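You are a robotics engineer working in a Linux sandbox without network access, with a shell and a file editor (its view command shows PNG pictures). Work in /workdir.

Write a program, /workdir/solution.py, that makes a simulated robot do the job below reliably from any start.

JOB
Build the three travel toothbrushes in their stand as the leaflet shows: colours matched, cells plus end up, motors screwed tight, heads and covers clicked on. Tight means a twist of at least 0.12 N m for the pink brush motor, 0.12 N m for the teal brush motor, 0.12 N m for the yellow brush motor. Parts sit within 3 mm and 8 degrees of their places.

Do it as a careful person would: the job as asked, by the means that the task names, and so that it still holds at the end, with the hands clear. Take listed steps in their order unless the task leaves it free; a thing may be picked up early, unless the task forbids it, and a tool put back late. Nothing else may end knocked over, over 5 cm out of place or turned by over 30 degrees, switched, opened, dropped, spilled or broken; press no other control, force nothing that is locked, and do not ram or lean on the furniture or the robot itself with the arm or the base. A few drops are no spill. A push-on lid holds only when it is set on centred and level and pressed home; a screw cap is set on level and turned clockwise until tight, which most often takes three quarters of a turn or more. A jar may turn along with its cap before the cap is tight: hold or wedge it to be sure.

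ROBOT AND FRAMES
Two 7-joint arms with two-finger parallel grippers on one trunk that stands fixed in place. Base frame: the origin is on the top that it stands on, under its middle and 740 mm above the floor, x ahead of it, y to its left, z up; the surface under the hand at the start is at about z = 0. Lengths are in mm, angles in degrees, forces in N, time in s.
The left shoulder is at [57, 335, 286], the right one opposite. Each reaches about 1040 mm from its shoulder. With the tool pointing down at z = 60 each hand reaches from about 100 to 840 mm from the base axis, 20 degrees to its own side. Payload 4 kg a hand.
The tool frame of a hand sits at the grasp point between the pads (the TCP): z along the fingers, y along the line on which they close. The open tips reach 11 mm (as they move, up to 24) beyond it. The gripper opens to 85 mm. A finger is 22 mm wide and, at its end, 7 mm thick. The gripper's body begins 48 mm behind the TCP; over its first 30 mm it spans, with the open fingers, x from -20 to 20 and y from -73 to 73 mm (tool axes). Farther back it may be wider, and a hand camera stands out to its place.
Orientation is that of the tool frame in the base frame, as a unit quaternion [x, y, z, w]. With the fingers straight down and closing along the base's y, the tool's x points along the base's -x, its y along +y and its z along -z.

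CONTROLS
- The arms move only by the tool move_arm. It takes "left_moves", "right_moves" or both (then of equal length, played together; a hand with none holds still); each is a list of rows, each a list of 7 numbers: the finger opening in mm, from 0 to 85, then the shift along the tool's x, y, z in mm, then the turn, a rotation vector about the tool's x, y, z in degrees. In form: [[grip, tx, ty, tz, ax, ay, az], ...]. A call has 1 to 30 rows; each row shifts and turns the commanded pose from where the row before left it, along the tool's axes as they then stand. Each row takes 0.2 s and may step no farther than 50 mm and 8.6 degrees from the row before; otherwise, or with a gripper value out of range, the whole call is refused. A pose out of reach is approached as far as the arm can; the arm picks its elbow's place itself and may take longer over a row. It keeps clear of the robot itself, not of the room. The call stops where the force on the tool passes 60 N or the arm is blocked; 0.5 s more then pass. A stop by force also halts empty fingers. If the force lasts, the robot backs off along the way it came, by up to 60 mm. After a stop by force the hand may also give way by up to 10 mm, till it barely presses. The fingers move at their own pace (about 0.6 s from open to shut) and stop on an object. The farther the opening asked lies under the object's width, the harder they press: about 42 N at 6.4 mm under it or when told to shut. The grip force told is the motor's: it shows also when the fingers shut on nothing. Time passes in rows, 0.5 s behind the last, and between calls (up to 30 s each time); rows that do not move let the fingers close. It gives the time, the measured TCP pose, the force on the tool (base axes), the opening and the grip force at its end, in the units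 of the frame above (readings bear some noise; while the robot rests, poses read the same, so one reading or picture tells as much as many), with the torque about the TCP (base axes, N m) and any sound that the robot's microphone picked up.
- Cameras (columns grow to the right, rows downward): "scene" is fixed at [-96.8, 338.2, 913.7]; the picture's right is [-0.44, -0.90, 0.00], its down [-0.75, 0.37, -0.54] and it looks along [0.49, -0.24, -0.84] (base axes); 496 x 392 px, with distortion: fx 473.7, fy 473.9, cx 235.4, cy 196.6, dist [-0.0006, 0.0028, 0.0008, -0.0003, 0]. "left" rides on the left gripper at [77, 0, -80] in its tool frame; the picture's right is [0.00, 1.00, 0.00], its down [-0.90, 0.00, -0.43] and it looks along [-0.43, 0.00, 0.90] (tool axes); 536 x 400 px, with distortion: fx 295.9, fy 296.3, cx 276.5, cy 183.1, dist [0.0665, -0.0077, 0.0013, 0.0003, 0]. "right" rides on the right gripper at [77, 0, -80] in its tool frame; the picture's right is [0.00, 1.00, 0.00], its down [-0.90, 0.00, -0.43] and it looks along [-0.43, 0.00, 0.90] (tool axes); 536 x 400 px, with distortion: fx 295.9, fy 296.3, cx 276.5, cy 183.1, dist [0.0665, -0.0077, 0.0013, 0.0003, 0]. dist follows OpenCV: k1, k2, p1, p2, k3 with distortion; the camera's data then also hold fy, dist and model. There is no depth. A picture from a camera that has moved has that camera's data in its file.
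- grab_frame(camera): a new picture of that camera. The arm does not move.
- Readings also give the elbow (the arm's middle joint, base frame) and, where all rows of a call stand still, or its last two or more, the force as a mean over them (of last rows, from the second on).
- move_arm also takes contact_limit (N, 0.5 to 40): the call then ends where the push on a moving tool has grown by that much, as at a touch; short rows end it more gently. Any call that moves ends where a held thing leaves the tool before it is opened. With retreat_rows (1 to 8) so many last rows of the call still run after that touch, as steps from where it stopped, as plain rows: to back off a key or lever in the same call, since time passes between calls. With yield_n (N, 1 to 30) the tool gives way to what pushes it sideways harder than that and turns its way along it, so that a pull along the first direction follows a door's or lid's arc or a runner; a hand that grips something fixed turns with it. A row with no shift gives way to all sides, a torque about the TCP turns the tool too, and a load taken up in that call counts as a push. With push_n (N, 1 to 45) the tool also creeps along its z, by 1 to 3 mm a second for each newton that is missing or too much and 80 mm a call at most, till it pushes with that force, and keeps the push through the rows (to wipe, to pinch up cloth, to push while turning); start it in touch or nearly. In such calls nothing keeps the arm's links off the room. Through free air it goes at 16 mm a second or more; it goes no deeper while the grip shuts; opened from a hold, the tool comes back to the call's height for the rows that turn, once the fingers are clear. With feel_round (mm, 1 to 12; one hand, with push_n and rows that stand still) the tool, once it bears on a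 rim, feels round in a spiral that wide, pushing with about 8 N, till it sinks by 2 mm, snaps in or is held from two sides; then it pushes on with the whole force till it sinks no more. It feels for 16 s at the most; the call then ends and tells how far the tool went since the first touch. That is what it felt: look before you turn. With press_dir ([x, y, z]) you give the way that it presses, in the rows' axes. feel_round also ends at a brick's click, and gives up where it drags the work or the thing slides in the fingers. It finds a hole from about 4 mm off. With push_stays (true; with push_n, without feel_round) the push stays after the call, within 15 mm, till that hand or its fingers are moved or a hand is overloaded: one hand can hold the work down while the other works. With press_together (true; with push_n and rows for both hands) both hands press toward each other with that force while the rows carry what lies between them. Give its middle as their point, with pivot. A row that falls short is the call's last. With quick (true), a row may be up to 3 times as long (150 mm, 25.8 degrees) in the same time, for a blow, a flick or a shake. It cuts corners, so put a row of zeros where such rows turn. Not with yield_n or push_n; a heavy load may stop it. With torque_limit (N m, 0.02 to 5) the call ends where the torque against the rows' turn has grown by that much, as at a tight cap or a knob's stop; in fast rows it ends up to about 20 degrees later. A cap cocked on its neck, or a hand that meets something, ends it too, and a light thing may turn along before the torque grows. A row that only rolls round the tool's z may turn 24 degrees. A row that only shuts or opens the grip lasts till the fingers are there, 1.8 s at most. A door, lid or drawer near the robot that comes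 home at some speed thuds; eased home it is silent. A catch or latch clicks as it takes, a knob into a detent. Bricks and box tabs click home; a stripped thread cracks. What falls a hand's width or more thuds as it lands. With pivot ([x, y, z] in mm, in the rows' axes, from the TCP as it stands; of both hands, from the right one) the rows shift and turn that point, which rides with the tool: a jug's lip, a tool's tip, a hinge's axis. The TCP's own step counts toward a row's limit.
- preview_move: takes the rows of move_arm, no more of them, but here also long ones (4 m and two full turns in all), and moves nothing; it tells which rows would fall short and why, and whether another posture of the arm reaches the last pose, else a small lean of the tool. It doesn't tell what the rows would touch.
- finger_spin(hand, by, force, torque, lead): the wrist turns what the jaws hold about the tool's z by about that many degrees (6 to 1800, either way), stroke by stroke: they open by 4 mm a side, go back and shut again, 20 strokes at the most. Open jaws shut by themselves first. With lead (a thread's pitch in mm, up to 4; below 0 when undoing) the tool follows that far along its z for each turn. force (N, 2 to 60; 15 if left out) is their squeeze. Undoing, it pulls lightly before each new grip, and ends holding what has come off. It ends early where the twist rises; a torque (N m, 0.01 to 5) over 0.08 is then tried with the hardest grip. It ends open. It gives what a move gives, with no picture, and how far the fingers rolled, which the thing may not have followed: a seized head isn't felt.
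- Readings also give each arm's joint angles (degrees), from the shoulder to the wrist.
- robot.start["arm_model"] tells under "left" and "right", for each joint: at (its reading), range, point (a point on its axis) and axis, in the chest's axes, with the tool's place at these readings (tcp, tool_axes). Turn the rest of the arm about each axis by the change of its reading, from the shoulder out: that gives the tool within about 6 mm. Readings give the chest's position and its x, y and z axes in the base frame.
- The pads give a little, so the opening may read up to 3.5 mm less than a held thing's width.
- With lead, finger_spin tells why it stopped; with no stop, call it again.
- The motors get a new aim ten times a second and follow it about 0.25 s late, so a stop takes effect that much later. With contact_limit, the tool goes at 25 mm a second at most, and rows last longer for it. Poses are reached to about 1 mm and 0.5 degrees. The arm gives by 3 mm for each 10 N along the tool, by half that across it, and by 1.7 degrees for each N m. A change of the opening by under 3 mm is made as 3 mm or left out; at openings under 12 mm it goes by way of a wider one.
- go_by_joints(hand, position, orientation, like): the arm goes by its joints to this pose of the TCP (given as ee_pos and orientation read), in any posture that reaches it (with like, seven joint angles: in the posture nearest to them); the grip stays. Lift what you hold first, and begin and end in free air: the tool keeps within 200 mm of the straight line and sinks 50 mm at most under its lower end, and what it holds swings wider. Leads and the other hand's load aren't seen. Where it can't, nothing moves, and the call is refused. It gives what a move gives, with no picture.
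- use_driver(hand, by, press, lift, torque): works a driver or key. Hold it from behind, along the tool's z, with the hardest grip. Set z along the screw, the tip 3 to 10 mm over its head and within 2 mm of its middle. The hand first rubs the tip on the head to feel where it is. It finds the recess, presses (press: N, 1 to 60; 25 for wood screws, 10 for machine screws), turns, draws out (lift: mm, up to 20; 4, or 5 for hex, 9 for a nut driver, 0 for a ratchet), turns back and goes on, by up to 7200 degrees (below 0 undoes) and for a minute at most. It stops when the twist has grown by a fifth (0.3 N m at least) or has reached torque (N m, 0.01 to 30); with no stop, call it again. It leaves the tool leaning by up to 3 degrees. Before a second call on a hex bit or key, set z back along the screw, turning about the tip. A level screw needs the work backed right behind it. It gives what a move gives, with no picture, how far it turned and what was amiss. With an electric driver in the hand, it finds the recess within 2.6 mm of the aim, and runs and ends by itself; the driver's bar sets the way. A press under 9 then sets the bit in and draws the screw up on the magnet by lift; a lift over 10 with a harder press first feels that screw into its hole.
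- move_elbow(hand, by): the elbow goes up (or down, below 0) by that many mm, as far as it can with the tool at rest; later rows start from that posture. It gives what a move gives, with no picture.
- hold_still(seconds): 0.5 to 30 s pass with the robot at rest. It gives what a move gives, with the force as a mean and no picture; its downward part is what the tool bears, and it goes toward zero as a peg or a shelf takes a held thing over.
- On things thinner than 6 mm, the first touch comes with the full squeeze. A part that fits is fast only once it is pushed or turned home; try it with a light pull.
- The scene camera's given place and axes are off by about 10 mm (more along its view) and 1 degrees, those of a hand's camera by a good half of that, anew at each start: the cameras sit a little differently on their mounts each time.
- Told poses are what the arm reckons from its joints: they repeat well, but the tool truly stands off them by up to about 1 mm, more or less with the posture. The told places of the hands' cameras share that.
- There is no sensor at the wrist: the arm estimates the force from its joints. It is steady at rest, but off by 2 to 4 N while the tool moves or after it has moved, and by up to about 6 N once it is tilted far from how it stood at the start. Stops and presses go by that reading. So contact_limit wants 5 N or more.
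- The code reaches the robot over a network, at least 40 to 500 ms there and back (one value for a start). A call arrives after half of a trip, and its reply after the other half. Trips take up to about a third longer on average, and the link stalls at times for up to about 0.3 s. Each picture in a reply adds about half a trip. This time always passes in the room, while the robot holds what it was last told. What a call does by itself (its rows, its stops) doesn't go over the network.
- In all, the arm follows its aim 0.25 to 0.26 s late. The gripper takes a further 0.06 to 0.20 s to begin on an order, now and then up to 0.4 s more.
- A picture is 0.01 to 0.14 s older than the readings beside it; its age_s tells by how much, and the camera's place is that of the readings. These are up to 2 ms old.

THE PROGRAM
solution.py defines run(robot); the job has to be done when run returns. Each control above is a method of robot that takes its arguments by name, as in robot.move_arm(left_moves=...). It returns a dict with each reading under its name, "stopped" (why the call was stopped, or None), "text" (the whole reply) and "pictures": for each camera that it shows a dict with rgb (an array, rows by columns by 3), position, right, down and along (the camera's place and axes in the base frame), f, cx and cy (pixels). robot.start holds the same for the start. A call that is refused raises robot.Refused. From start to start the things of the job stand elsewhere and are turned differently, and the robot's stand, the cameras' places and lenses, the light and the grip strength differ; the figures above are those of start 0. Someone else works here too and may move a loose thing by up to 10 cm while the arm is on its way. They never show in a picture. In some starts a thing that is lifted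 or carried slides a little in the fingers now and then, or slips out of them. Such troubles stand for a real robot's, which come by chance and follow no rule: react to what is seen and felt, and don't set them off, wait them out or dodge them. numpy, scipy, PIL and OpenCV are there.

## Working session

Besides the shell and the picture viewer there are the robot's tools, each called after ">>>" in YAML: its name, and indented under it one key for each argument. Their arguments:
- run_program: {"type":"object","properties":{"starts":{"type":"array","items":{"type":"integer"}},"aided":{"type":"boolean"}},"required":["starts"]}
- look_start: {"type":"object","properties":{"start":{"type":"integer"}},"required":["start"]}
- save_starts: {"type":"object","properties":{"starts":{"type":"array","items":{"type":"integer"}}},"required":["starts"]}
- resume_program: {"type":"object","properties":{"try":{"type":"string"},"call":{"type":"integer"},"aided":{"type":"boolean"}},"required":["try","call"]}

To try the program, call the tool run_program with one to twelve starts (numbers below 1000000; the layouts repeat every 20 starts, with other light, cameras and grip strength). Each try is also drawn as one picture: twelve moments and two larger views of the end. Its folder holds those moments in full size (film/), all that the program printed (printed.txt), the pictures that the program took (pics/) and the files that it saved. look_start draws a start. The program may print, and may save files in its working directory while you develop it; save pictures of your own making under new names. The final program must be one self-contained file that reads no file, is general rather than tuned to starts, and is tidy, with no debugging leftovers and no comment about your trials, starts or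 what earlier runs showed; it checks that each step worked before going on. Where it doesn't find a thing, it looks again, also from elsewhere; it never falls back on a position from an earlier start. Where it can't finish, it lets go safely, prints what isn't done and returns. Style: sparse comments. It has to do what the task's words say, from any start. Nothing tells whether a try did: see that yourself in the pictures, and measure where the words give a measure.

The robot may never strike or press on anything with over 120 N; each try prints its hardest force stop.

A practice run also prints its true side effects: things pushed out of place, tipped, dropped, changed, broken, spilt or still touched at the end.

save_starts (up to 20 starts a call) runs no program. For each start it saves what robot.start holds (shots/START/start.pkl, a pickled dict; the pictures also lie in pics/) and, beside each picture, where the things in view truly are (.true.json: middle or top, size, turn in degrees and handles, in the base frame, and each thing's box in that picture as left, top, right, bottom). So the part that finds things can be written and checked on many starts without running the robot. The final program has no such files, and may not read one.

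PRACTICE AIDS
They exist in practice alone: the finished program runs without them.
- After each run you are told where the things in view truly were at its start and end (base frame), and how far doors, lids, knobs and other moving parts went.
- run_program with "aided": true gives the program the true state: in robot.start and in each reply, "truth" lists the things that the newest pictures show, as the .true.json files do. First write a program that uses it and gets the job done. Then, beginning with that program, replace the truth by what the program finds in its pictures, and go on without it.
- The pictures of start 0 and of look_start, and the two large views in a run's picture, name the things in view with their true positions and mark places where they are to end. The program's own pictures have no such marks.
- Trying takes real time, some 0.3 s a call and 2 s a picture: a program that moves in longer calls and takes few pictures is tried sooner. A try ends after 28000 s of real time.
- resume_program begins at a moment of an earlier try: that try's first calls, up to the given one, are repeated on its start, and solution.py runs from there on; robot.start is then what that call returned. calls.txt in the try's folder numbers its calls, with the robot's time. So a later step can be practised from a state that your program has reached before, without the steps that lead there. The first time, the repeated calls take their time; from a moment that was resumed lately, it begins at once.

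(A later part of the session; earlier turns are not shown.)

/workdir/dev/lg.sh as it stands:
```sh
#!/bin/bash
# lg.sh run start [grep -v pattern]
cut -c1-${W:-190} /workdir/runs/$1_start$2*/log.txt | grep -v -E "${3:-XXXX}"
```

```bash
cd /workdir && cat src/i_work.py
```

```text
# ---------------------------------------------------------------- taking hold

# grip: where the fingers take a part, from its lower end; depth: how far their tips reach past that;
# opening, squeeze: their width before and at the grip. Then heights above the table: entry, where the
# part's lower end meets the brush; inside, where it is surely past that; seat, where it belongs; and
# clear, which the fingertips must stay above.
Hold = namedtuple("Hold", "grip depth opening squeeze entry inside seat clear")
HOLDS = {
    "handle": Hold(37.5, 10, 42, 20.0, 24, 16, 4, 25.5),
    "cell": Hold(43.0, 8, 28, 9.0, 62, 52, 8, 63.5),
    "ring": Hold(2.0, 4, 38, 23.0, 62, 56, 48, 0),
    "motor": Hold(26.0, 10, 42, 19.0, 66, 59.5, 52, 0),
    "head": Hold(17.0, 10, 28, 5.0, 115, 111.5, 100, 0),
    "cover": Hold(62.0, 10, 40, 22.5, 168, 97, 92.5, 0),
}
YAWS = np.arange(0, 360, 15.0)
NUDGES = ((0, 0), (0, 0), (1.3, 0), (-1.3, 0), (0, 1.1), (0, -1.1), (2.6, 0), (-2.6, 0))


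def tip_height(p, R, width):
    """The height of the fingertips' lowest corner."""
    return p[..., 2] + tip_reach(width) * R[..., 2, 2] - 11 * abs(R[..., 2, 0])


def grasps(part, floor, any_way):
    """Poses in which the fingers take a part; unless any_way, only those that can stand it on a brush."""
    hold = HOLDS[part.kind]
    if part.lying:
        R = [hand_frame(bearing(way * part.axis), lean) for way in (1, -1) for lean in range(-60, 46, 15)]
    else:
        upward = part.axis * np.sign(part.axis[2])
        tilt = turn(np.cross(UP, upward), angle(UP, upward) * (angle(UP, upward) > 6))
        R = [tilt @ hand_frame(yaw, lean) for yaw in YAWS for lean in (-30, -15, 0, 15, 30, 45, 60)]
    R = np.array(R)
    grip = hold.grip
    if any_way and part.kind != "ring":
        grip = part.shape.middle if part.lying else hold.grip if part.axis[2] > 0 else max(12, part.shape.length - 55)
    p = part.base + grip * part.axis + (hold.depth - tip_reach(hold.squeeze)) * R[:, :, 2]
    support = max(floor, part.base[2] + 5 if part.kind == "head" and not part.lying else 0)
    p[:, 2] += np.maximum(support + 1.5 - tip_height(p, R, hold.squeeze), 0)
    keep = any_way | (abs(upright_lean(part.axis @ R)) < 62)
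    return p[keep], R[keep]


def upright_lean(axis):
    """The hand's lean at which an axis, given in the tool's frame, points up."""
    return np.degrees(np.arctan2(-axis[..., 0], -axis[..., 2]))


def holdings(load, part):
    """Poses in which a hand's load takes the place of a part."""
    lean = upright_lean(load.axis)
    if part.lying:
        R = np.array([hand_frame(bearing(way * part.axis), lean - 90 * way) for way in (1, -1)])
    else:
        R = np.array([hand_frame(yaw, lean) for yaw in YAWS])
    return part.base - R @ load.base, R


def release_height(load):
    """How low the hand can bring the lower end of its load on a brush."""
    hold = HOLDS[load.kind]
    R = hand_frame(0, upright_lean(load.axis))
    return max(hold.seat, hold.clear - tip_height(-R @ load.base, R, hold.squeeze))


def in_hand(part, p, R):
    return part.moved(-p @ R, R.T)


# ---------------------------------------------------------------- the job

class Job(Scout):
    def seatings(self, arm, load, brush, near):
        """Postures above a brush from which the load can go down onto it, best first."""
        hold, low = HOLDS[load.kind], release_height(load)
        R = np.array([hand_frame(yaw, upright_lean(load.axis)) for yaw in YAWS])
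        return arm.options(brush.point(low) - R @ load.base, R, np.zeros(len(R)), near, pull=0.003,
                           hover=max(hold.entry + 25, self.room.headroom + 15) - low, width=hold.opening, skip=[brush])

    def takings(self, arm, part, p, R, cost):
        floor = self.room.floor(part.middle[None])[0]
        return arm.options(p, R, cost, arm.q, hover=self.room.headroom + 15 - floor, pull=0.003,
                           width=HOLDS[part.kind].opening, skip=[part])

    def plan(self, part, brush, arms):
        """The best way to take a part: (cost, arm, posture above it, pose, whether it then fits the brush)."""
        floor, plans = self.room.floor(part.middle[None])[0], []
        for any_way in (False, True):
            p, R = grasps(part, floor, any_way)
            leans = np.rint(upright_lean(part.axis @ R))
            for arm in arms if len(p) else ():
                cost = (np.degrees(np.arccos(-R[:, 2, 2])) / 40) ** 2 + 0.3 * (arm is not self.arm) + 20 * any_way
                if not any_way:
                    cost += (leans / 45) ** 2 + 0.5 * (leans < 0)
                best = {}
                for total, q, k in self.takings(arm, part, p, R, cost):
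                    best.setdefault(leans[k], (total, q, k))
                for total, q, k in list(best.values())[:4]:
                    after = [(0,)] if any_way else self.seatings(arm, in_hand(part, p[k], R[k]), brush, q)
                    plans += [(total + then[0], arm, q, (p[k], R[k]), not any_way) for then in after[:1]]
            if plans:
                return min(plans, key=lambda plan: plan[0])
        return np.inf, None, None, None, False

    def refind(self, part, views):
        """The part as two close views show it, also if it has been moved; and whether it is where it was."""
        room = self.room
        seen = part.fitted(views, 4, 9, either_way=part.kind != "ring")
        note('   refind', part.name, r1(seen.middle), r1(seen.axis, 2), round(seen.match, 2), round(seen.like, 2))  # dev
        room.loose.remove(part)
        if seen.score < 0.55:
            found, _ = find_parts(views, [(part.kind, part.colour)], room.floor, part.middle, 150)
            found = [p for p in found if not any(map(p.overlaps, room.loose + room.brushes))]
            if not found:
                raise Trouble(f"the {part.name} isn't where it was")
            seen = found[0]
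        room.loose.append(seen)
        return seen, norm(seen.middle - part.middle) < 15 and angle(seen.axis, part.axis) < 30

    def fetch(self, kind, brush):
        """Takes the next part for a brush, so that it can be set on."""
        room, wanted, still = self.room, part_for(kind, brush), False
        for _ in range(6):
            if not any((p.kind, p.colour) == wanted for p in room.loose):
                self.look_again()
            plans = [(self.plan(p, brush, self.arms), p) for p in room.loose if (p.kind, p.colour) == wanted]
            if not plans:
                raise Trouble(f"no {kind} for the {brush.name} is to be seen")
            (cost, arm, q, _, fits), part = min(plans, key=lambda entry: entry[0][0])
            note('  plan', part.name, arm and arm.side, round(cost, 1), fits)  # dev
            if arm is None:
                raise Trouble(f"the {part.name} is out of the hands' reach")
            self.use(arm).jaws(HOLDS[kind].opening)
            part, still = self.refind(part, arm.inspect(part.middle, [part], near=q))
            if still:
                _, _, q, pose, fits = self.plan(part, brush, [arm])
                if q is not None:
                    self.pick(part, q, *pose)
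                    if fits:
                        return
                    self.set_down(brush)
        raise Trouble(f"no good hold on the {kind} was found")

    def pick(self, part, q, p, R):
        arm, hold = self.arm, HOLDS[part.kind]
        arm.travel(q)
        arm.slide(at(p, p[2] + max(part.spheres()[:, 2].max() + 25 - tip_height(p, R, hold.opening), 20)), R, rest=0)
        if arm.feel(p, limit=8):
            raise Trouble(f"the fingers met something beside the {part.name}")
        arm.settle(p)
        seen = part.fitted([arm.look([part])], 1, 5)
        note('   at grasp', r1(seen.middle - part.middle), round(seen.match, 2), round(seen.like, 2), 'lean', r1(upright_lean(part.axis @ R)))  # dev
        if seen.score < 0.3:
            raise Trouble(f"the {part.name} isn't between the fingers")
        arm.jaws(hold.squeeze)
        note('   width', arm.width, arm.readings[arm.side + '_gripper_force'])  # dev
        if not max(hold.squeeze + 0.9, 2 * part.shape.cones[0][1] - 4.5) < arm.width < 2 * part.shape.radius + 2:
            raise Trouble(f"the fingers missed the {part.name}")
        self.room.loose.remove(part)
        arm.load = in_hand(part, arm.p, arm.R)
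        arm.load.base[1] = arm.load.axis[1] = 0
        arm.bias = arm.sight_load(arm.look(at_load=True)).moved
        arm.slide(arm.aim[0] + 14 * UP, step=4, rest=0)
        arm.rise()

    def let_go(self):
        arm = self.arm
        kind, arm.load = arm.load.kind, None
        arm.jaws(HOLDS[kind].opening)
        arm.rise()

    def set_down(self, brush):
        """Puts the load on a free spot, so that it can be taken the right way from there."""
        arm, room, load = self.arm, self.room, self.arm.load
        spots = lattice(np.arange(240, 601, 40), np.arange(-280, 281, 40), [20])
        things = room.spheres(arm)
        free = (cdist(spots, things[:, :3]) - things[:, 3]).min(1)
        spots = spots[np.argsort(4 * ramp(free, 130, 50) + norm(spots - at((430, 0.3 * arm.chain.shoulder[1]), 20)) / 200)]
        axes = [UP] * (load.kind in STEPS[:3]) + list(heading(YAWS[::2])) * (load.kind != "ring")
        choices = []
        for spot in spots[:12]:
            for axis in axes:
                rest = load.shape.middle if axis is UP else load.shape.radius
                part = Part(load.kind, load.colour, at(spot, rest + 0.3) - load.shape.middle * axis, axis)
                p, R = holdings(load, part)
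                p[:, 2] += np.maximum(1 - tip_height(p, R, arm.grip), 0)
                for cost, q, k in self.takings(arm, part, p, R, 10 * (R[:, 2, 2] > -0.45))[:1]:
                    choices.append((cost + min(self.plan(part, brush, [arm])[0], 50), q, p[k], R[k]))
            if any(choice[0] < 10 for choice in choices):
                break
        if not choices:
            raise Trouble(f"there is no place to put the {load.name} down")
        _, q, p, R = min(choices, key=lambda choice: choice[0])
        note('   set down', round(_, 1), r1(p))  # dev
        arm.travel(q)
        arm.slide(p + 35 * UP, R, rest=0)
        arm.feel(p)
        room.loose.append(load.moved(arm.p, arm.R))
        self.let_go()

    def locate(self, brush, doubt=None, **how):
        """Measures where a brush stands, also if the stand has been moved; gives the views."""
        room = self.room
        for _ in range(3):
            views = self.arm.inspect(brush.top, [brush], **how)
            if brush.measure(views, doubt):
                return views
            for view in views:
                view.block(room.fixtures, view.hulls)
            score, stand = find_stand(views, room.stand.middle, 130)
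            if score > 0.25:
                room.put_stand(stand)
        raise Trouble(f"the {brush.name} isn't to be seen")

    def examine(self, kind, brush):
        """Looks whether a part is on a brush, and notes how high it sits."""
        brush.heights.setdefault(kind, HOLDS[kind].seat)
        height = brush.gauge(self.locate(brush, doubt=kind), kind)
        if height is None:
            del brush.heights[kind]
        else:
            brush.heights[kind] = max(height, HOLDS[kind].seat)
        return height is not None

    def seating(self, brush):
        found = self.seatings(self.arm, self.arm.load, brush, self.arm.q)
        if not found:
            raise Trouble(f"the {self.arm.load.name} can't be brought to the {brush.name}")
        return found[0][1]

    def insert(self, brush):
        """Lowers the load onto the brush; where it bears on a rim, looks again and tries beside it."""
        arm, kind = self.arm, self.arm.load.kind
        hold = HOLDS[kind]
        for attempt, nudge in enumerate(NUDGES):
            if attempt < 2:
                arm.rise()
                self.locate(brush, near=self.seating(brush))
                arm.travel(self.seating(brush))
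                arm.slide(*arm.pose_for(brush.point(hold.entry + 22), brush.axis), rest=1)
                arm.follow_load()
            ahead = unit(np.cross(arm.R[:, 1], UP))
            start = brush.point(hold.entry + 5) + nudge[0] * ahead + nudge[1] * arm.R[:, 1]
            arm.slide(*arm.pose_for(start, brush.axis), step=6, rest=1)
            arm.settle(start, arm.load.base)
            arm.look(at_load=True)  # dev
            self.truth(arm.load, brush)  # dev
            arm.feel(arm.aim[0] - (hold.entry + 5 - release_height(arm.load)) * brush.axis, step=2.5)
            height = arm.load.moved(arm.p, arm.R).base[2]
            note('   insert', kind, nudge, 'height', round(height, 1), r1(arm.force))  # dev
            if height < hold.inside:
                brush.heights[kind] = hold.seat
                return
            arm.slide(arm.aim[0] + (hold.entry + 8 - height) * brush.axis, step=5, rest=0)
        raise Trouble(f"the {arm.load.name} doesn't go in")

    def bear_down(self, force, step=4.0):
        """Pushes straight down, harder step by step up to a force; tells whether something snapped in."""
        arm = self.arm
        place = arm.p
        for _ in range(12):
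            if "snap" in arm.readings["text"] or arm.force[2] > force - 2:
                break
            arm.slide(arm.aim[0] + 0.7 * at(place - arm.p, 0) - min(0.4 * (force - arm.force[2]), step) * UP, step=2.5)
            note('   push', r1(arm.p), r1(arm.force))  # dev
        return "snap" in arm.readings["text"]

    def above(self, brush, height, width, cost=lambda option: option[0]):
        """Brings the upright hand over a brush; gives the pose in which the fingertips are at a height on it."""
        arm = self.arm
        R = np.array([hand_frame(yaw) for yaw in YAWS])
        p = brush.point(height + tip_reach(width))
        found = arm.options(np.tile(p, (len(R), 1)), R, np.zeros(len(R)), arm.q, hover=brush.top[2] + 20 - height,
                            width=max(width, 1), skip=[brush])
        if not found:
            raise Trouble(f"the hand can't get over the {brush.name}")
        _, q, k = min(found, key=cost)
        arm.jaws(width)
        arm.travel(q)
        return p, R[k]

    def press(self, brush):
        """Pushes the brush's top part home with the shut fingertips."""
        arm = self.arm
        p, R = self.above(brush, brush.top[2] + 5, 0.0)
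        arm.slide(p, R, step=10, rest=1)
        arm.settle(p)
        snapped = arm.slide(arm.aim[0] - 14 * UP, step=2.5, contact_limit=7) and self.bear_down(48)
        arm.ease()
        arm.rise()
        return snapped

    def screw(self, brush):
        """Turns the motor in until it sinks no more. Pressed down, the handle slips in its socket only well past tight."""
        arm, hold = self.arm, HOLDS["motor"]
        p, R = self.above(brush, hold.seat + 20, hold.opening, lambda option: option[0] + abs(option[1][6] + 110) / 15)
        arm.slide(at(p, arm.aim[0][2]), R, rest=0)
        if arm.feel(p, limit=8):
            raise Trouble("the fingers met something beside the motor")
        for _ in range(9):
            arm.settle(p)
            arm.jaws(hold.squeeze)
            if not 22 < arm.width < 28:
                raise Trouble("the fingers missed the motor")
            self.bear_down(19, step=8)
            height = arm.p[2]
            q = arm.q  # dev
            arm.play([np.r_[0, 0, 0.1, 0, 0, 18]] * 12 + [np.zeros(6)])
            note('   stroke', 'J7', q[6], arm.q[6], 'sunk', r1(height - arm.p[2], 2), r1(arm.force), r1(arm.moment, 2))  # dev
            tight = height - arm.p[2] < 0.55
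            arm.ease()
            arm.jaws(hold.opening)
            arm.look([brush]); self.truth(None, brush); note('   aim off', r1(arm.aim[0] - arm.p), r1(Rotation.from_matrix(arm.R.T @ arm.aim[1]).as_rotvec(degrees=True)))  # dev
            if tight:
                break
            arm.play([np.r_[0, 0, 0, 0, 0, -18]] * 12)
            arm.aim = arm.p, arm.R
        arm.rise()
        return tight

    def fit_on(self, kind, brush, again):
        """One part onto one brush, made fast and checked."""
        hold, fast = HOLDS[kind], kind in STEPS[:3]
        if not (again and self.examine(kind, brush)):
            self.fetch(kind, brush)
            self.insert(brush)
            if kind == "head":
                fast = self.bear_down(48)
            self.arm.ease()
            self.let_go()
            self.examine(kind, brush)
        for attempt in range(4):
            if kind not in brush.heights:
                raise Trouble("it isn't on the brush")
            if brush.heights[kind] < hold.seat + 1.8 and (fast or attempt > 1 and kind != "motor"):
                brush.heights[kind] = hold.seat
                return
            fast = self.screw(brush) if kind == "motor" else self.press(brush) or fast
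            brush.heights[kind] = hold.seat
            self.examine(kind, brush)
        raise Trouble("it doesn't go home")

    def recover(self, brush):
        arm = self.arm
        arm.ease()
        if arm.load is None:
            arm.jaws(min(max(arm.grip, arm.width + 10 * (arm.width > arm.grip + 1)), 85))
        arm.rise()
        if arm.load is not None:
            self.set_down(brush)

    def build(self, kind, brush):
        for attempt in range(6):
            try:
                if attempt:
                    self.recover(brush)
                return self.fit_on(kind, brush, again=attempt > 0)
            except Trouble as trouble:
                print(f"{brush.name}, {kind}: {trouble}")
        raise Trouble(f"the {kind} of the {brush.name} isn't in place")
```

```bash
cd /workdir && ls runs | tail -15 && ls runs/023_start0 | head -40 && W=170 dev/lg.sh 023 0 'rest|TRUE|felt|push' | awk '/== motor/{f=1} f' | head -120
```

```text
020_start0
020_start1
020_start5
020_start7
021_start0
021_start3
022_start0
023_start0
023_start1
023_start2
023_start3
023_start4
023_start5
023_start6
023_start8
calls.txt
film
film.png
log.txt
pics
printed.txt
shots.pks
solution.py
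state_1028.pkl
state_1119.pkl
state_1200.pkl
state_131.pkl
state_171.pkl
state_220.pkl
state_265.pkl
state_307.pkl
state_352.pkl
state_396.pkl
state_437.pkl
state_472.pkl
state_593.pkl
state_713.pkl
state_83.pkl
state_833.pkl
state_880.pkl
state_924.pkl
state_970.pkl
[846|80|472] == motor teal brush
[846|81|472]   plan teal motor left 3.1 True
[858|81|479]    refind teal motor [101.8, 164.0, 12.8] [0.9, -0.44, 0.01] 0.76 0.88
[877|81|487]    at grasp [-0.8, 0.3, -0.4] 0.67 0.94 lean 44.7
[879|81|488]    width 25.6 32.6
[902|83|500]    measure teal brush [438.0, 73.0, 61.6] [0.2, -0.5] 0.71 216
[907|83|504]    load [0.1, -0.1, -1.3, -0.1, -2.1, 0.1, 0.0] bias [-1.9, 0.4, 3.3, 0.0, 1.0, -0.0, -0.0] 0.46 102 width 25.6
[914|83|508]    insert motor (0, 0) height 56.2 [-0.7, 0.8, 4.8]
[931|84|518]    measure teal brush [438.7, 72.6, 115.4] [0.7, -0.6] 0.63 135
[931|84|518]    gauge motor 55.4 0.93 180
[951|84|526]    stroke J7 -107.5 55.3 sunk 1.1 [-2.1, 2.1, 19.7] [0.21, -0.09, 0.06]
[955|84|529]    aim off [0.6, 0.0, -0.4] [-0.0, 0.0, 0.2]
[968|84|534]    stroke J7 -66.7 61.5 sunk 1.8 [-2.2, 2.0, 12.9] [0.12, -0.13, 0.04]
[971|84|537]    aim off [-0.1, 0.0, 0.1] [0.1, 0.1, -0.5]
[985|84|543]    stroke J7 -63.5 61.1 sunk 1.7 [-2.3, 1.1, 16.3] [0.18, -0.16, 0.06]
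[988|84|546]    aim off [0.5, -0.6, 0.1] [-0.3, -0.1, 0.2]
[1005|84|554]    stroke J7 -63.6 60.6 sunk 0.9 [-1.3, 3.5, 17.9] [0.09, 0.01, 0.1]
[1008|84|557]    aim off [0.1, -0.4, 0.5] [0.3, 0.2, -0.1]
[1025|84|565]    stroke J7 -65.0 61.6 sunk 0.8 [-1.7, 2.5, 17.2] [0.12, -0.14, 0.03]
[1028|84|568]    aim off [0.5, -0.3, 0.4] [0.3, -0.3, 0.1]
[1044|84|574]    stroke J7 -63.5 61.4 sunk 0.7 [-2.9, 2.1, 18.6] [0.08, -0.23, 0.05]
[1048|84|577]    aim off [-0.1, -0.4, 0.5] [0.0, -0.2, -0.5]
[1061|84|582]    stroke J7 -64.3 62.9 sunk 0.5 [-3.5, 2.4, 19.0] [0.11, -0.26, 0.02]
[1064|84|585]    aim off [0.1, -0.3, 0.2] [-0.0, 0.2, 0.0]
[1078|85|593]    measure teal brush [437.3, 71.0, 114.9] [-0.4, -2.0] 0.68 133
[1078|85|593]    gauge motor 53.1 0.89 180
[1078|85|593] checkpoint 593
[1078|85|593] == motor yellow brush
[1078|85|593]   plan yellow motor left 4.2 True
[1091|85|599]    refind yellow motor [153.0, -128.4, 13.4] [-0.72, 0.69, 0.02] 0.83 0.91
[1091|85|599]   plan yellow motor left 4.8 True
[1109|86|605]    refind yellow motor [153.3, -128.7, 12.4] [-0.71, 0.7, 0.02] 0.93 0.95
[1121|86|610]    at grasp [-0.4, 0.1, -0.0] 0.73 0.91 lean 59.1
[1123|86|611]    width 25.6 33.2
[1144|87|621]    measure yellow brush [507.8, 68.9, 61.7] [-0.4, -0.5] 0.72 215
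[1150|87|625]    load [0.2, -0.1, -0.4, -0.0, -1.7, 0.0, 0.0] bias [-1.5, 0.1, 2.2, 0.0, 2.9, -0.1, 0.0] 0.62 107 width 25.6
[1158|87|629]    insert motor (0, 0) height 55.4 [-0.6, 0.7, 6.6]
[1174|88|638]    measure yellow brush [510.5, 71.3, 115.2] [1.1, 1.0] 0.67 137
[1174|88|638]    gauge motor 55.8 0.88 181
[1200|88|647]    stroke J7 -103.9 80.3 sunk 1.4 [-5.9, 0.6, 20.5] [0.08, 0.03, 0.11]
[1204|88|650]    aim off [0.1, 0.1, -0.5] [-0.1, 0.1, 0.0]
[1221|88|658]    stroke J7 -54.2 84.2 sunk 1.3 [-5.4, 0.6, 17.6] [0.4, -0.21, 0.07]
[1224|88|661]    aim off [-0.5, -0.2, 0.3] [0.5, 0.1, 0.1]
[1244|88|670]    stroke J7 -52.6 83.9 sunk 1.3 [-4.1, -0.1, 15.9] [0.2, -0.3, 0.08]
[1247|88|673]    aim off [-0.3, -0.7, 0.5] [0.5, 0.1, -0.4]
[1264|88|681]    stroke J7 -53.0 87.8 sunk 0.9 [-5.5, 1.6, 18.1] [0.21, 0.1, 0.05]
[1268|88|684]    aim off [-0.0, -0.8, 0.5] [-0.0, -0.0, -0.3]
[1285|88|692]    stroke J7 -50.0 85.0 sunk 0.6 [-5.7, 1.0, 19.4] [0.06, -0.1, 0.05]
[1288|88|695]    aim off [-0.2, -1.1, 0.6] [0.1, 0.1, -0.0]
[1305|89|703]    stroke J7 -49.6 87.1 sunk 0.3 [-4.3, 0.4, 18.3] [0.03, -0.04, -0.01]
[1309|89|706]    aim off [0.5, -1.2, 0.5] [0.3, 0.1, 0.0]
[1321|89|713]    measure yellow brush [508.4, 68.4, 114.8] [-0.5, -0.8] 0.67 136
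[1321|89|713]    gauge motor 52.0 0.94 182
[1321|89|713] checkpoint 713
[1321|89|713] == motor pink brush
[1321|89|713]   plan pink motor right 20.8 False
[1346|90|723]    refind pink motor [229.0, 198.8, 13.2] [-0.75, 0.66, -0.0] 0.89 0.95
[1357|90|730]    at grasp [-0.1, 0.1, -0.1] 0.89 0.94 lean -90.1
[1360|90|731]    width 25.6 33.0
[1364|93|734]    set down 3.4 [439.6, 240.0, 26.8]
[1379|93|740]   plan pink motor right 3.4 True
[1397|93|747]    refind pink motor [439.2, 238.6, 12.7] [-1.0, 0.0, 0.02] 0.96 0.92
[1408|94|752]    at grasp [0.4, -0.2, 0.0] 0.75 0.94 lean 59.0
[1410|94|753]    width 25.6 31.9
[1431|95|765]    measure pink brush [369.5, 76.8, 61.6] [0.5, -0.2] 0.91 211
[1437|96|769]    load [0.1, 0.2, -0.0, 0.1, 3.3, -0.1, -0.0] bias [-1.3, 0.2, 2.2, -0.0, 2.8, 0.0, 0.0] 0.64 107 width 25.2
[1444|96|773]    insert motor (0, 0) height 55.5 [-2.8, -2.2, 7.8]
[1461|96|782]    measure pink brush [368.9, 79.3, 114.9] [0.1, 1.4] 0.77 133
[1461|96|782]    gauge motor 55.6 0.83 181
[1481|96|790] call move_arm ['right hand out of reach, approached as far as the arm can: row 8 (row 8: joint 7 at its end (1 is at the shoulder); short by 0.0 m']
[1481|96|790]    stroke J7 -110.9 -175.7 sunk 0.8 [-2.1, -5.3, 17.8] [-0.17, -0.33, 0.04]
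[1484|96|793]    aim off [0.2, 0.1, 0.3] [-0.1, -0.1, 83.5]
[1502|97|801]    stroke J7 -45.0 -175.5 sunk 0.6 [-2.5, -4.6, 19.6] [-0.16, 0.08, -0.11]
[1505|97|804]    aim off [0.1, 0.4, 0.4] [-0.2, 0.0, -0.3]
[1521|97|811]    stroke J7 -45.1 -175.6 sunk 1.0 [-2.8, -4.1, 18.0] [-0.09, -0.19, 0.02]
[1524|97|814]    aim off [0.5, -0.5, -0.3] [-0.2, -0.1, -0.1]
[1542|97|822]    stroke J7 -45.5 -175.4 sunk 0.4 [-3.1, -2.6, 18.9] [-0.19, 0.01, 0.1]
[1545|97|825]    aim off [0.2, 0.2, 0.3] [-0.1, -0.0, 0.1]
[1564|97|833]    measure pink brush [370.0, 77.1, 114.6] [0.7, -0.4] 0.79 134
[1564|97|833]    gauge motor 52.2 0.94 181
[1564|97|833] checkpoint 833
[1564|97|833] == head teal brush
[1564|98|833]   plan teal head right 1.2 True
[1581|99|841]    refind teal head [116.9, 22.0, 27.6] [0.0, -0.0, 1.0] 1.0 0.57
[1594|99|848]    at grasp [0.7, 0.1, -0.0] 1.0 0.55 lean 14.9
[1596|99|849]    width 12.4 29.5
[1608|100|858]    measure teal brush [438.3, 72.6, 114.9] [-0.0, -0.3] 0.79 267
[1611|100|861]    load [-0.4, 0.1, 1.4, -0.0, -1.4, -0.0, -0.0] bias [0.4, -0.0, -0.5, -0.1, 1.7, 0.0, 0.0] 0.47 57 width 12.4
[1618|100|865]    insert head (0, 0) height 109.8 [0.5, -0.7, 4.7]
[1628|100|871] call move_arm ['heard: snap']
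[1644|101|880]    measure teal brush [438.6, 72.5, 168.3] [-0.1, 0.2] 0.75 262
[1644|101|880]    gauge head 99.9 1.0 68
[1644|101|880] checkpoint 880
[1644|101|880] == head yellow brush
[1644|102|880]   plan yellow head right 1.1 True
[1658|102|887]    refind yellow head [232.0, 36.5, 27.3] [0.0, -0.01, 1.0] 1.0 0.59
[1667|103|892]    at grasp [-0.7, 0.2, -0.0] 0.75 0.49 lean 0.3
[1669|103|893]    width 12.4 29.0
[1685|104|903]    measure yellow brush [508.6, 68.4, 115.1] [-0.1, 0.0] 0.76 266
[1688|104|906]    load [-1.3, 0.2, 2.3, -0.3, -0.4, -0.0, -0.1] bias [1.0, 0.1, 1.3, 0.1, -7.8, 0.0, -0.0] 0.59 41 width 12.4
[1698|104|912]    insert head (0, 0) height 104.1 [-0.3, -1.0, 7.4]
[1702|104|915] call move_arm ['heard: snap']
[1721|105|924]    measure yellow brush [509.2, 68.1, 168.4] [0.2, -0.0] 0.77 264
[1721|105|924]    gauge head 99.8 1.0 70
[1721|105|924] checkpoint 924
[1721|105|924] == head pink brush
[1721|106|924]   plan pink head right 1.4 True
[1738|106|931]    refind pink head [174.7, 29.1, 27.2] [0.0, -0.0, 1.0] 1.0 0.58
[1749|107|938]    at grasp [0.2, 0.5, 0.1] 1.0 0.57 lean 15.0
[1752|107|939]    width 12.4 31.8
[1764|108|948]    measure pink brush [368.7, 78.0, 114.9] [-0.3, 0.2] 0.85 274
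[1767|108|951]    load [0.3, 0.2, -0.8, 0.1, -1.6, -0.0, -0.0] bias [-0.0, -0.2, 0.0, -0.0, 1.5, 0.0, 0.0] 0.8 59 width 12.4
[1775|108|956]    insert head (0, 0) height 107.8 [-0.3, -0.5, 4.6]
[1783|108|961] call move_arm ['heard: snap']
[1799|109|970]    measure pink brush [368.1, 77.4, 168.4] [-0.5, 0.2] 0.74 262
[1799|109|970]    gauge head 100.3 1.0 70
[1799|109|970] checkpoint 970
[1799|109|970] == cover teal brush
[1799|109|970]   plan teal cover right 3.1 True
[1812|109|977]    refind teal cover [406.2, -56.1, 12.6] [0.99, -0.13, -0.02] 0.8 0.71
```

```bash
cd /workdir && grep -l finger_spin runs/*/calls.txt | head; for f in $(grep -l finger_spin runs/*/printed.txt | head -5); do echo == $f; grep -n -i -A3 -E "finger_spin|spin" $f | cut -c1-260 | head -30; done
```

```text
runs/008_start0/calls.txt
```

```bash
cd /workdir && for s in 0 1 2 4; do echo == $s; W=230 dev/lg.sh 023 $s 'rest|felt|push' | awk '/== motor/{f=1} /== head/{f=0} f' | grep -E "== motor|stroke|TRUE \[|gauge|call|!!" | sed -e "s/TRUE \[//" | cut -c1-215 | awk '{print}' | grep -v "^$" | sed -E "s/\('(cell|ring)'[^)]*\),? ?//g" | head -64; done 2>&1 | head -150
```

```text
== 0
[846|80|472] == motor teal brush
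[909|83|506]    ('handle', [0.1, -1.2], 4.0, 0, 101.0), ('motor', [-1.1, -0.7], 70.0, 0, -120.0)]
[931|84|518]    gauge motor 55.4 0.93 180
[951|84|526]    stroke J7 -107.5 55.3 sunk 1.1 [-2.1, 2.1, 19.7] [0.21, -0.09, 0.06]
[955|84|529]    ('handle', [-0.7, -0.5], 4.0, 0, 97.0), ('motor', [-0.4, 0.1], 55.0, 0, 25.0)]
[968|84|534]    stroke J7 -66.7 61.5 sunk 1.8 [-2.2, 2.0, 12.9] [0.12, -0.13, 0.04]
[971|84|537]    ('handle', [0.3, -1.5], 4.0, 0, 93.0), ('motor', [-0.3, -0.9], 54.0, 0, 168.0)]
[985|84|543]    stroke J7 -63.5 61.1 sunk 1.7 [-2.3, 1.1, 16.3] [0.18, -0.16, 0.06]
[988|84|546]    ('handle', [-0.7, -0.5], 4.0, 0, 90.0), ('motor', [-1.3, 0.1], 52.0, 0, -47.0)]
[1005|84|554]    stroke J7 -63.6 60.6 sunk 0.9 [-1.3, 3.5, 17.9] [0.09, 0.01, 0.1]
[1008|84|557]    ('handle', [-0.7, -1.5], 4.0, 0, -40.0), ('motor', [-1.3, -0.9], 52.0, 0, 96.0)]
[1025|84|565]    stroke J7 -65.0 61.6 sunk 0.8 [-1.7, 2.5, 17.2] [0.12, -0.14, 0.03]
[1028|84|568]    ('handle', [-0.7, -1.5], 4.0, 0, 105.0), ('motor', [-1.3, -0.9], 52.0, 0, -118.0)]
[1044|84|574]    stroke J7 -63.5 61.4 sunk 0.7 [-2.9, 2.1, 18.6] [0.08, -0.23, 0.05]
[1048|84|577]    ('handle', [0.3, -1.5], 4.0, 0, -109.0), ('motor', [-0.3, -0.9], 52.0, 0, 27.0)]
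[1061|84|582]    stroke J7 -64.3 62.9 sunk 0.5 [-3.5, 2.4, 19.0] [0.11, -0.26, 0.02]
[1064|84|585]    ('handle', [0.3, -1.5], 4.0, 0, 36.0), ('motor', [-0.3, -0.9], 52.0, 0, 171.0)]
[1078|85|593]    gauge motor 53.1 0.89 180
[1078|85|593] == motor yellow brush
[1153|87|627]    ('handle', [0.0, -1.1], 4.0, 0, -153.0), ]
[1174|88|638]    gauge motor 55.8 0.88 181
[1200|88|647]    stroke J7 -103.9 80.3 sunk 1.4 [-5.9, 0.6, 20.5] [0.08, 0.03, 0.11]
[1204|88|650]    ('handle', [0.1, -1.9], 4.0, 0, -156.0), ]
[1221|88|658]    stroke J7 -54.2 84.2 sunk 1.3 [-5.4, 0.6, 17.6] [0.4, -0.21, 0.07]
[1224|88|661]    ('handle', [0.1, -1.9], 4.0, 0, -157.0), ]
[1244|88|670]    stroke J7 -52.6 83.9 sunk 1.3 [-4.1, -0.1, 15.9] [0.2, -0.3, 0.08]
[1247|88|673]    ('handle', [0.1, -1.9], 4.0, 0, -159.0), ]
[1264|88|681]    stroke J7 -53.0 87.8 sunk 0.9 [-5.5, 1.6, 18.1] [0.21, 0.1, 0.05]
[1268|88|684]    ('handle', [0.1, -1.9], 4.0, 0, 69.0), ]
[1285|88|692]    stroke J7 -50.0 85.0 sunk 0.6 [-5.7, 1.0, 19.4] [0.06, -0.1, 0.05]
[1288|88|695]    ('handle', [0.1, -1.9], 4.0, 0, -146.0), ]
[1305|89|703]    stroke J7 -49.6 87.1 sunk 0.3 [-4.3, 0.4, 18.3] [0.03, -0.04, -0.01]
[1309|89|706]    ('handle', [0.1, -1.9], 4.0, 0, -1.0), ]
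[1321|89|713]    gauge motor 52.0 0.94 182
[1321|89|713] == motor pink brush
[1439|96|771]    ('handle', [-0.3, 0.1], 4.0, 0, -175.0), ('motor', [0.2, 0.4], 71.0, 2, 141.0)]
[1461|96|782]    gauge motor 55.6 0.83 181
[1481|96|790] call move_arm ['right hand out of reach, approached as far as the arm can: row 8 (row 8: joint 7 at its end (1 is at the shoulder); short by 0.0 m']
[1481|96|790]    stroke J7 -110.9 -175.7 sunk 0.8 [-2.1, -5.3, 17.8] [-0.17, -0.33, 0.04]
[1484|96|793]    ('handle', [-0.7, 0.7], 4.0, 0, -176.0), ('motor', [-0.8, -0.6], 55.0, 0, 9.0)]
[1502|97|801]    stroke J7 -45.0 -175.5 sunk 0.6 [-2.5, -4.6, 19.6] [-0.16, 0.08, -0.11]
[1505|97|804]    ('handle', [0.3, 0.7], 4.0, 0, -178.0), ('motor', [0.2, -0.6], 54.0, 0, 153.0)]
[1521|97|811]    stroke J7 -45.1 -175.6 sunk 1.0 [-2.8, -4.1, 18.0] [-0.09, -0.19, 0.02]
[1524|97|814]    ('handle', [0.3, 0.7], 4.0, 0, 180.0), ('motor', [0.2, -0.5], 53.0, 0, -63.0)]
[1542|97|822]    stroke J7 -45.5 -175.4 sunk 0.4 [-3.1, -2.6, 18.9] [-0.19, 0.01, 0.1]
[1545|97|825]    ('handle', [0.3, 0.7], 4.0, 0, 129.0), ('motor', [0.2, -0.5], 52.0, 0, 82.0)]
[1564|97|833]    gauge motor 52.2 0.94 181
== 1
[889|83|480] == motor teal brush
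[1080|95|557]    ('handle', [0.5, 0.4], 4.0, 0, -123.0), ('motor', [-0.3, 0.6], 71.0, 1, -60.0)]
[1101|96|567]    gauge motor 56.6 0.93 182
[1125|96|575] call move_arm ['right hand out of reach, approached as far as the arm can: row 6 (row 6: joint 7 at its end (1 is at the shoulder); short by 0.0 m']
[1125|96|575]    stroke J7 -105.9 -175.2 sunk 0.2 [-1.5, 2.0, 19.3] [0.41, 0.37, 0.2]
[1128|96|578]    ('handle', [-0.6, 1.0], 4.0, 0, -129.0), ('motor', [-1.1, 2.2], 55.0, 0, -164.0)]
[1130|96|579] call move_arm ['right hand out of reach, approached as far as the arm can: row 2 (row 2: joint 7 at its end (1 is at the shoulder); short by 10.0 ']
[1148|96|586]    gauge motor 55.9 0.92 182
[1172|96|596] call move_arm ['right hand out of reach, approached as far as the arm can: row 6 (row 6: joint 7 at its end (1 is at the shoulder); short by 1.0 m']
[1172|96|596]    stroke J7 -105.9 -175.3 sunk 0.6 [-0.5, 4.0, 20.7] [0.47, 0.06, -0.1]
[1176|96|599]    ('handle', [-0.7, -1.0], 4.0, 0, -132.0), ('motor', [-0.5, 0.7], 55.0, 0, 92.0)]
[1196|96|608]    stroke J7 -32.9 -175.0 sunk 0.3 [0.5, 0.1, 19.0] [0.11, 0.01, -0.12]
[1197|96|609] call move_arm ['right hand out of reach, approached as far as the arm can: row 1 (row 1: joint 7 at its end (1 is at the shoulder); short by 4.0 m']
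[1199|96|611]    ('handle', [0.3, -0.0], 4.0, 0, -136.0), ('motor', [0.5, 1.7], 54.0, 0, -123.0)]
[1219|97|619]    gauge motor 53.7 0.93 182
[1219|97|619] == motor yellow brush
[1289|99|652]    ('handle', [-0.5, 0.5], 4.0, 0, -163.0)]
[1312|100|664]    gauge motor 56.5 0.93 182
[1339|100|673] call move_arm ['right hand out of reach, approached as far as the arm can: row 8 (row 8: joint 7 at its end (1 is at the shoulder); short by 0.0 m']
[1339|100|673]    stroke J7 -113.2 -175.3 sunk 0.4 [-5.6, 1.2, 19.7] [0.11, 0.35, 0.08]
[1343|100|676]    ('handle', [-1.0, 1.0], 4.0, 0, -164.0)]
[1363|101|684]    gauge motor 55.8 0.94 182
[1389|101|695] call move_arm ['right hand out of reach, approached as far as the arm can: row 7 (row 7: joint 7 at its end (1 is at the shoulder); short by 0.0 m']
[1389|101|695]    stroke J7 -112.3 -175.3 sunk 0.3 [0.6, -1.1, 20.4] [0.07, -0.04, 0.0]
[1392|101|698]    ('handle', [-1.5, -0.3], 4.0, 0, -167.0)]
[1413|102|706]    gauge motor 54.9 0.92 183
[1438|102|717] call move_arm ['right hand out of reach, approached as far as the arm can: row 7 (row 7: joint 7 at its end (1 is at the shoulder); short by 1.0 m']
[1438|102|717]    stroke J7 -111.8 -175.2 sunk 0.3 [3.6, 0.3, 18.5] [0.33, -0.31, -0.02]
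[1442|102|720]    ('handle', [-2.7, -0.8], 4.0, 0, -168.0)]
[1462|102|728]    gauge motor 54.6 0.92 182
[1487|103|739] call move_arm ['right hand out of reach, approached as far as the arm can: row 7 (row 7: joint 7 at its end (1 is at the shoulder); short by 0.0 m']
[1487|103|739]    stroke J7 -112.2 -175.1 sunk 0.3 [1.0, 1.8, 20.3] [0.1, -0.14, 0.05]
[1490|103|742]    ('handle', [-2.3, -1.1], 4.0, 0, -171.0)]
[1511|103|750]    gauge motor 54.5 0.92 182
[1511|103|750] !! yellow brush, motor: it doesn't go home
[1521|104|756]    gauge motor 54.4 0.93 183
[1551|104|767] call move_arm ['right hand out of reach, approached as far as the arm can: row 8 (row 8: joint 7 at its end (1 is at the shoulder); short by 0.0 m']
[1551|104|767]    stroke J7 -114.7 -175.3 sunk 0.1 [2.2, -0.6, 20.8] [0.2, 0.03, 0.01]
[1554|104|770]    ('handle', [-1.6, -0.1], 4.0, 0, -174.0)]
[1575|104|778]    gauge motor 53.6 0.91 183
[1575|104|778] == motor pink brush
[1651|107|812]    ('handle', [0.5, 0.3], 4.0, 0, 66.0), ('motor', [0.9, 1.6], 72.0, 1, 30.0)]
[1670|108|822]    gauge motor 54.2 0.92 181
[1694|108|829] call move_arm ['the left upper arm leant on something, up to 24 N', 'stopped in row 13 (left hand): the arm was blocked (upper arm on something outside); the commanded pose is now the measured one']
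[1694|108|829] !! pink brush, motor: the left arm was stopped: stopped in row 13 (left hand): the arm was blocked (upper arm on something outside); the commanded pose is now the measured one
[1696|108|830] call move_arm ['the left upper arm leant on something, up to 5 N']
[1697|108|831] call move_arm ['the left upper arm leant on something, up to 17 N']
[1699|108|832] call move_arm ['the left upper arm leant on something, up to 64 N', 'stopped in row 3 (left hand): the arm was blocked (upper arm on something outside); the commanded pose is now the measured one']
[1699|108|832] !! pink brush, motor: the left arm was stopped: stopped in row 3 (left hand): the arm was blocked (upper arm on something outside); the commanded pose is now the measured one
[1703|108|835] call move_arm ['the left upper arm leant on something, up to 24 N']
[1706|108|836] call go_by_joints ['the left upper arm leant on something, up to 22 N']
[1714|109|841]    gauge motor 54.0 0.94 181
[1740|109|852] call move_arm ['the left upper arm leant on something, up to 26 N', 'stopped in row 13 (left hand): the arm was blocked; the commanded pose is now the measured one']
[1740|109|852] !! pink brush, motor: the left arm was stopped: stopped in row 13 (left hand): the arm was blocked; the commanded pose is now the measured one
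[1741|109|853] call move_arm ['the left upper arm leant on something, up to 10 N']
[1743|109|854] call move_arm ['the left upper arm leant on something, up to 7 N']
[1745|109|855] call move_arm ['the left upper arm leant on something, up to 60 N', 'stopped in row 3 (left hand): the arm was blocked (upper arm on something outside); the commanded pose is now the measured one']
[1745|109|855] !! pink brush, motor: the left arm was stopped: stopped in row 3 (left hand): the arm was blocked (upper arm on something outside); the commanded pose is now the measured one
[1746|109|856] call move_arm ['the left upper arm leant on something, up to 7 N']
[1748|109|857] call move_arm ['the left upper arm leant on something, up to 5 N']
[1751|109|858] call go_by_joints ['the left upper arm leant on something, up to 5 N']
[1761|109|864]    gauge motor 52.4 0.94 181
[1783|110|872] call move_arm ['the left upper arm leant on something, up to 28 N', 'stopped in row 13 (left hand): the arm was blocked; the commanded pose is now the measured one']
[1783|110|872] !! pink brush, motor: the left arm was stopped: stopped in row 13 (left hand): the arm was blocked; the commanded pose is now the measured one
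== 2
[910|84|474] == motor teal brush
[989|87|516]    ('handle', [-0.8, -1.0], 4.0, 0, -8.0), ('motor', [-0.2, 0.0], 70.0, 1, -164.0)]
[1013|88|528]    gauge motor 55.6 0.9 182
[1040|88|540]    stroke J7 -108.1 80.4 sunk 1.3 [-1.5, 0.4, 18.6] [0.1, 0.01, -0.11]
[1044|88|543]    ('handle', [-0.5, -0.2], 4.0, 0, -13.0), ('motor', [-0.9, -0.2], 55.0, 0, -20.0)]
[1062|88|552]    stroke J7 -82.0 81.5 sunk 1.3 [-2.1, -0.4, 16.7] [0.32, 0.12, -0.06]
[1066|88|555]    ('handle', [0.5, -0.2], 4.0, 0, -17.0), ('motor', [0.1, -0.2], 54.0, 0, 125.0)]
[1084|88|563]    stroke J7 -81.4 81.2 sunk 0.9 [-3.5, 2.2, 16.8] [0.11, -0.09, -0.03]
[1088|88|566]    ('handle', [0.5, -0.2], 4.0, 0, -21.0), ('motor', [0.1, -0.2], 52.0, 0, -91.0)]
[1108|88|575]    stroke J7 -81.9 79.3 sunk 0.4 [-3.9, 0.2, 18.7] [0.43, -0.29, 0.06]
[1112|88|578]    ('handle', [-0.5, -0.2], 4.0, 0, -149.0), ('motor', [-0.9, -0.2], 52.0, 0, 54.0)]
[1126|89|585]    gauge motor 52.9 0.89 182
[1126|89|585] == motor pink brush
[1191|91|619]    ('handle', [0.4, -0.6], 4.0, 0, 122.0), ('motor', [-0.3, -0.2], 72.0, 1, 66.0)]
[1216|92|629]    gauge motor 55.9 0.93 182
[1246|92|638]    stroke J7 -110.4 90.3 sunk 1.3 [-3.0, -3.4, 17.2] [0.18, -0.06, -0.18]
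[1249|92|641]    ('handle', [-0.7, 1.7], 4.0, 0, 120.0), ('motor', [-0.8, -0.3], 55.0, 0, -150.0)]
[1271|92|651]    stroke J7 -86.3 94.0 sunk 1.0 [-1.7, -0.9, 17.8] [0.16, 0.07, -0.05]
[1275|92|654]    ('handle', [-0.7, 1.7], 4.0, 0, 116.0), ('motor', [-0.8, -0.3], 54.0, 0, -7.0)]
[1297|92|664]    stroke J7 -86.7 92.4 sunk 1.3 [-2.9, -1.2, 16.4] [0.2, -0.03, 0.03]
[1301|92|667]    ('handle', [0.3, 1.7], 4.0, 0, 114.0), ('motor', [0.2, -0.2], 52.0, 0, 136.0)]
[1324|92|678]    stroke J7 -86.1 93.1 sunk 0.4 [-4.5, -0.2, 20.3] [0.17, 0.01, 0.07]
[1327|92|681]    ('handle', [-0.7, 2.7], 4.0, 0, -23.0), ('motor', [-0.8, 0.8], 52.0, 0, -79.0)]
[1338|93|688]    gauge motor 53.2 0.91 180
[1338|93|688] == motor yellow brush
[1400|96|718]    ('handle', [0.2, 0.0], 4.0, 0, 80.0), ]
[1421|96|728]    gauge motor 56.2 0.88 181
[1445|96|736]    stroke J7 -111.0 78.8 sunk 1.3 [-4.5, -1.6, 17.5] [0.27, -0.15, -0.02]
[1449|96|739]    ('handle', [0.0, 0.4], 4.0, 0, 77.0), ]
[1468|97|748]    stroke J7 -65.7 85.9 sunk 1.2 [-2.5, -0.7, 17.2] [0.28, 0.08, 0.01]
[1472|97|751]    ('handle', [-1.0, 1.4], 4.0, 0, 74.0), ]
[1492|97|761]    stroke J7 -63.4 82.4 sunk 1.1 [-1.8, 1.2, 18.2] [0.26, -0.25, -0.11]
[1496|97|764]    ('handle', [-1.0, 1.4], 4.0, 0, 71.0), ]
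[1515|97|773]    stroke J7 -64.5 84.6 sunk 0.4 [-2.0, 2.1, 17.9] [0.09, -0.08, -0.01]
[1519|97|776]    ('handle', [-1.0, 1.4], 4.0, 0, -61.0), ]
[1532|97|783]    gauge motor 52.2 0.91 182
```

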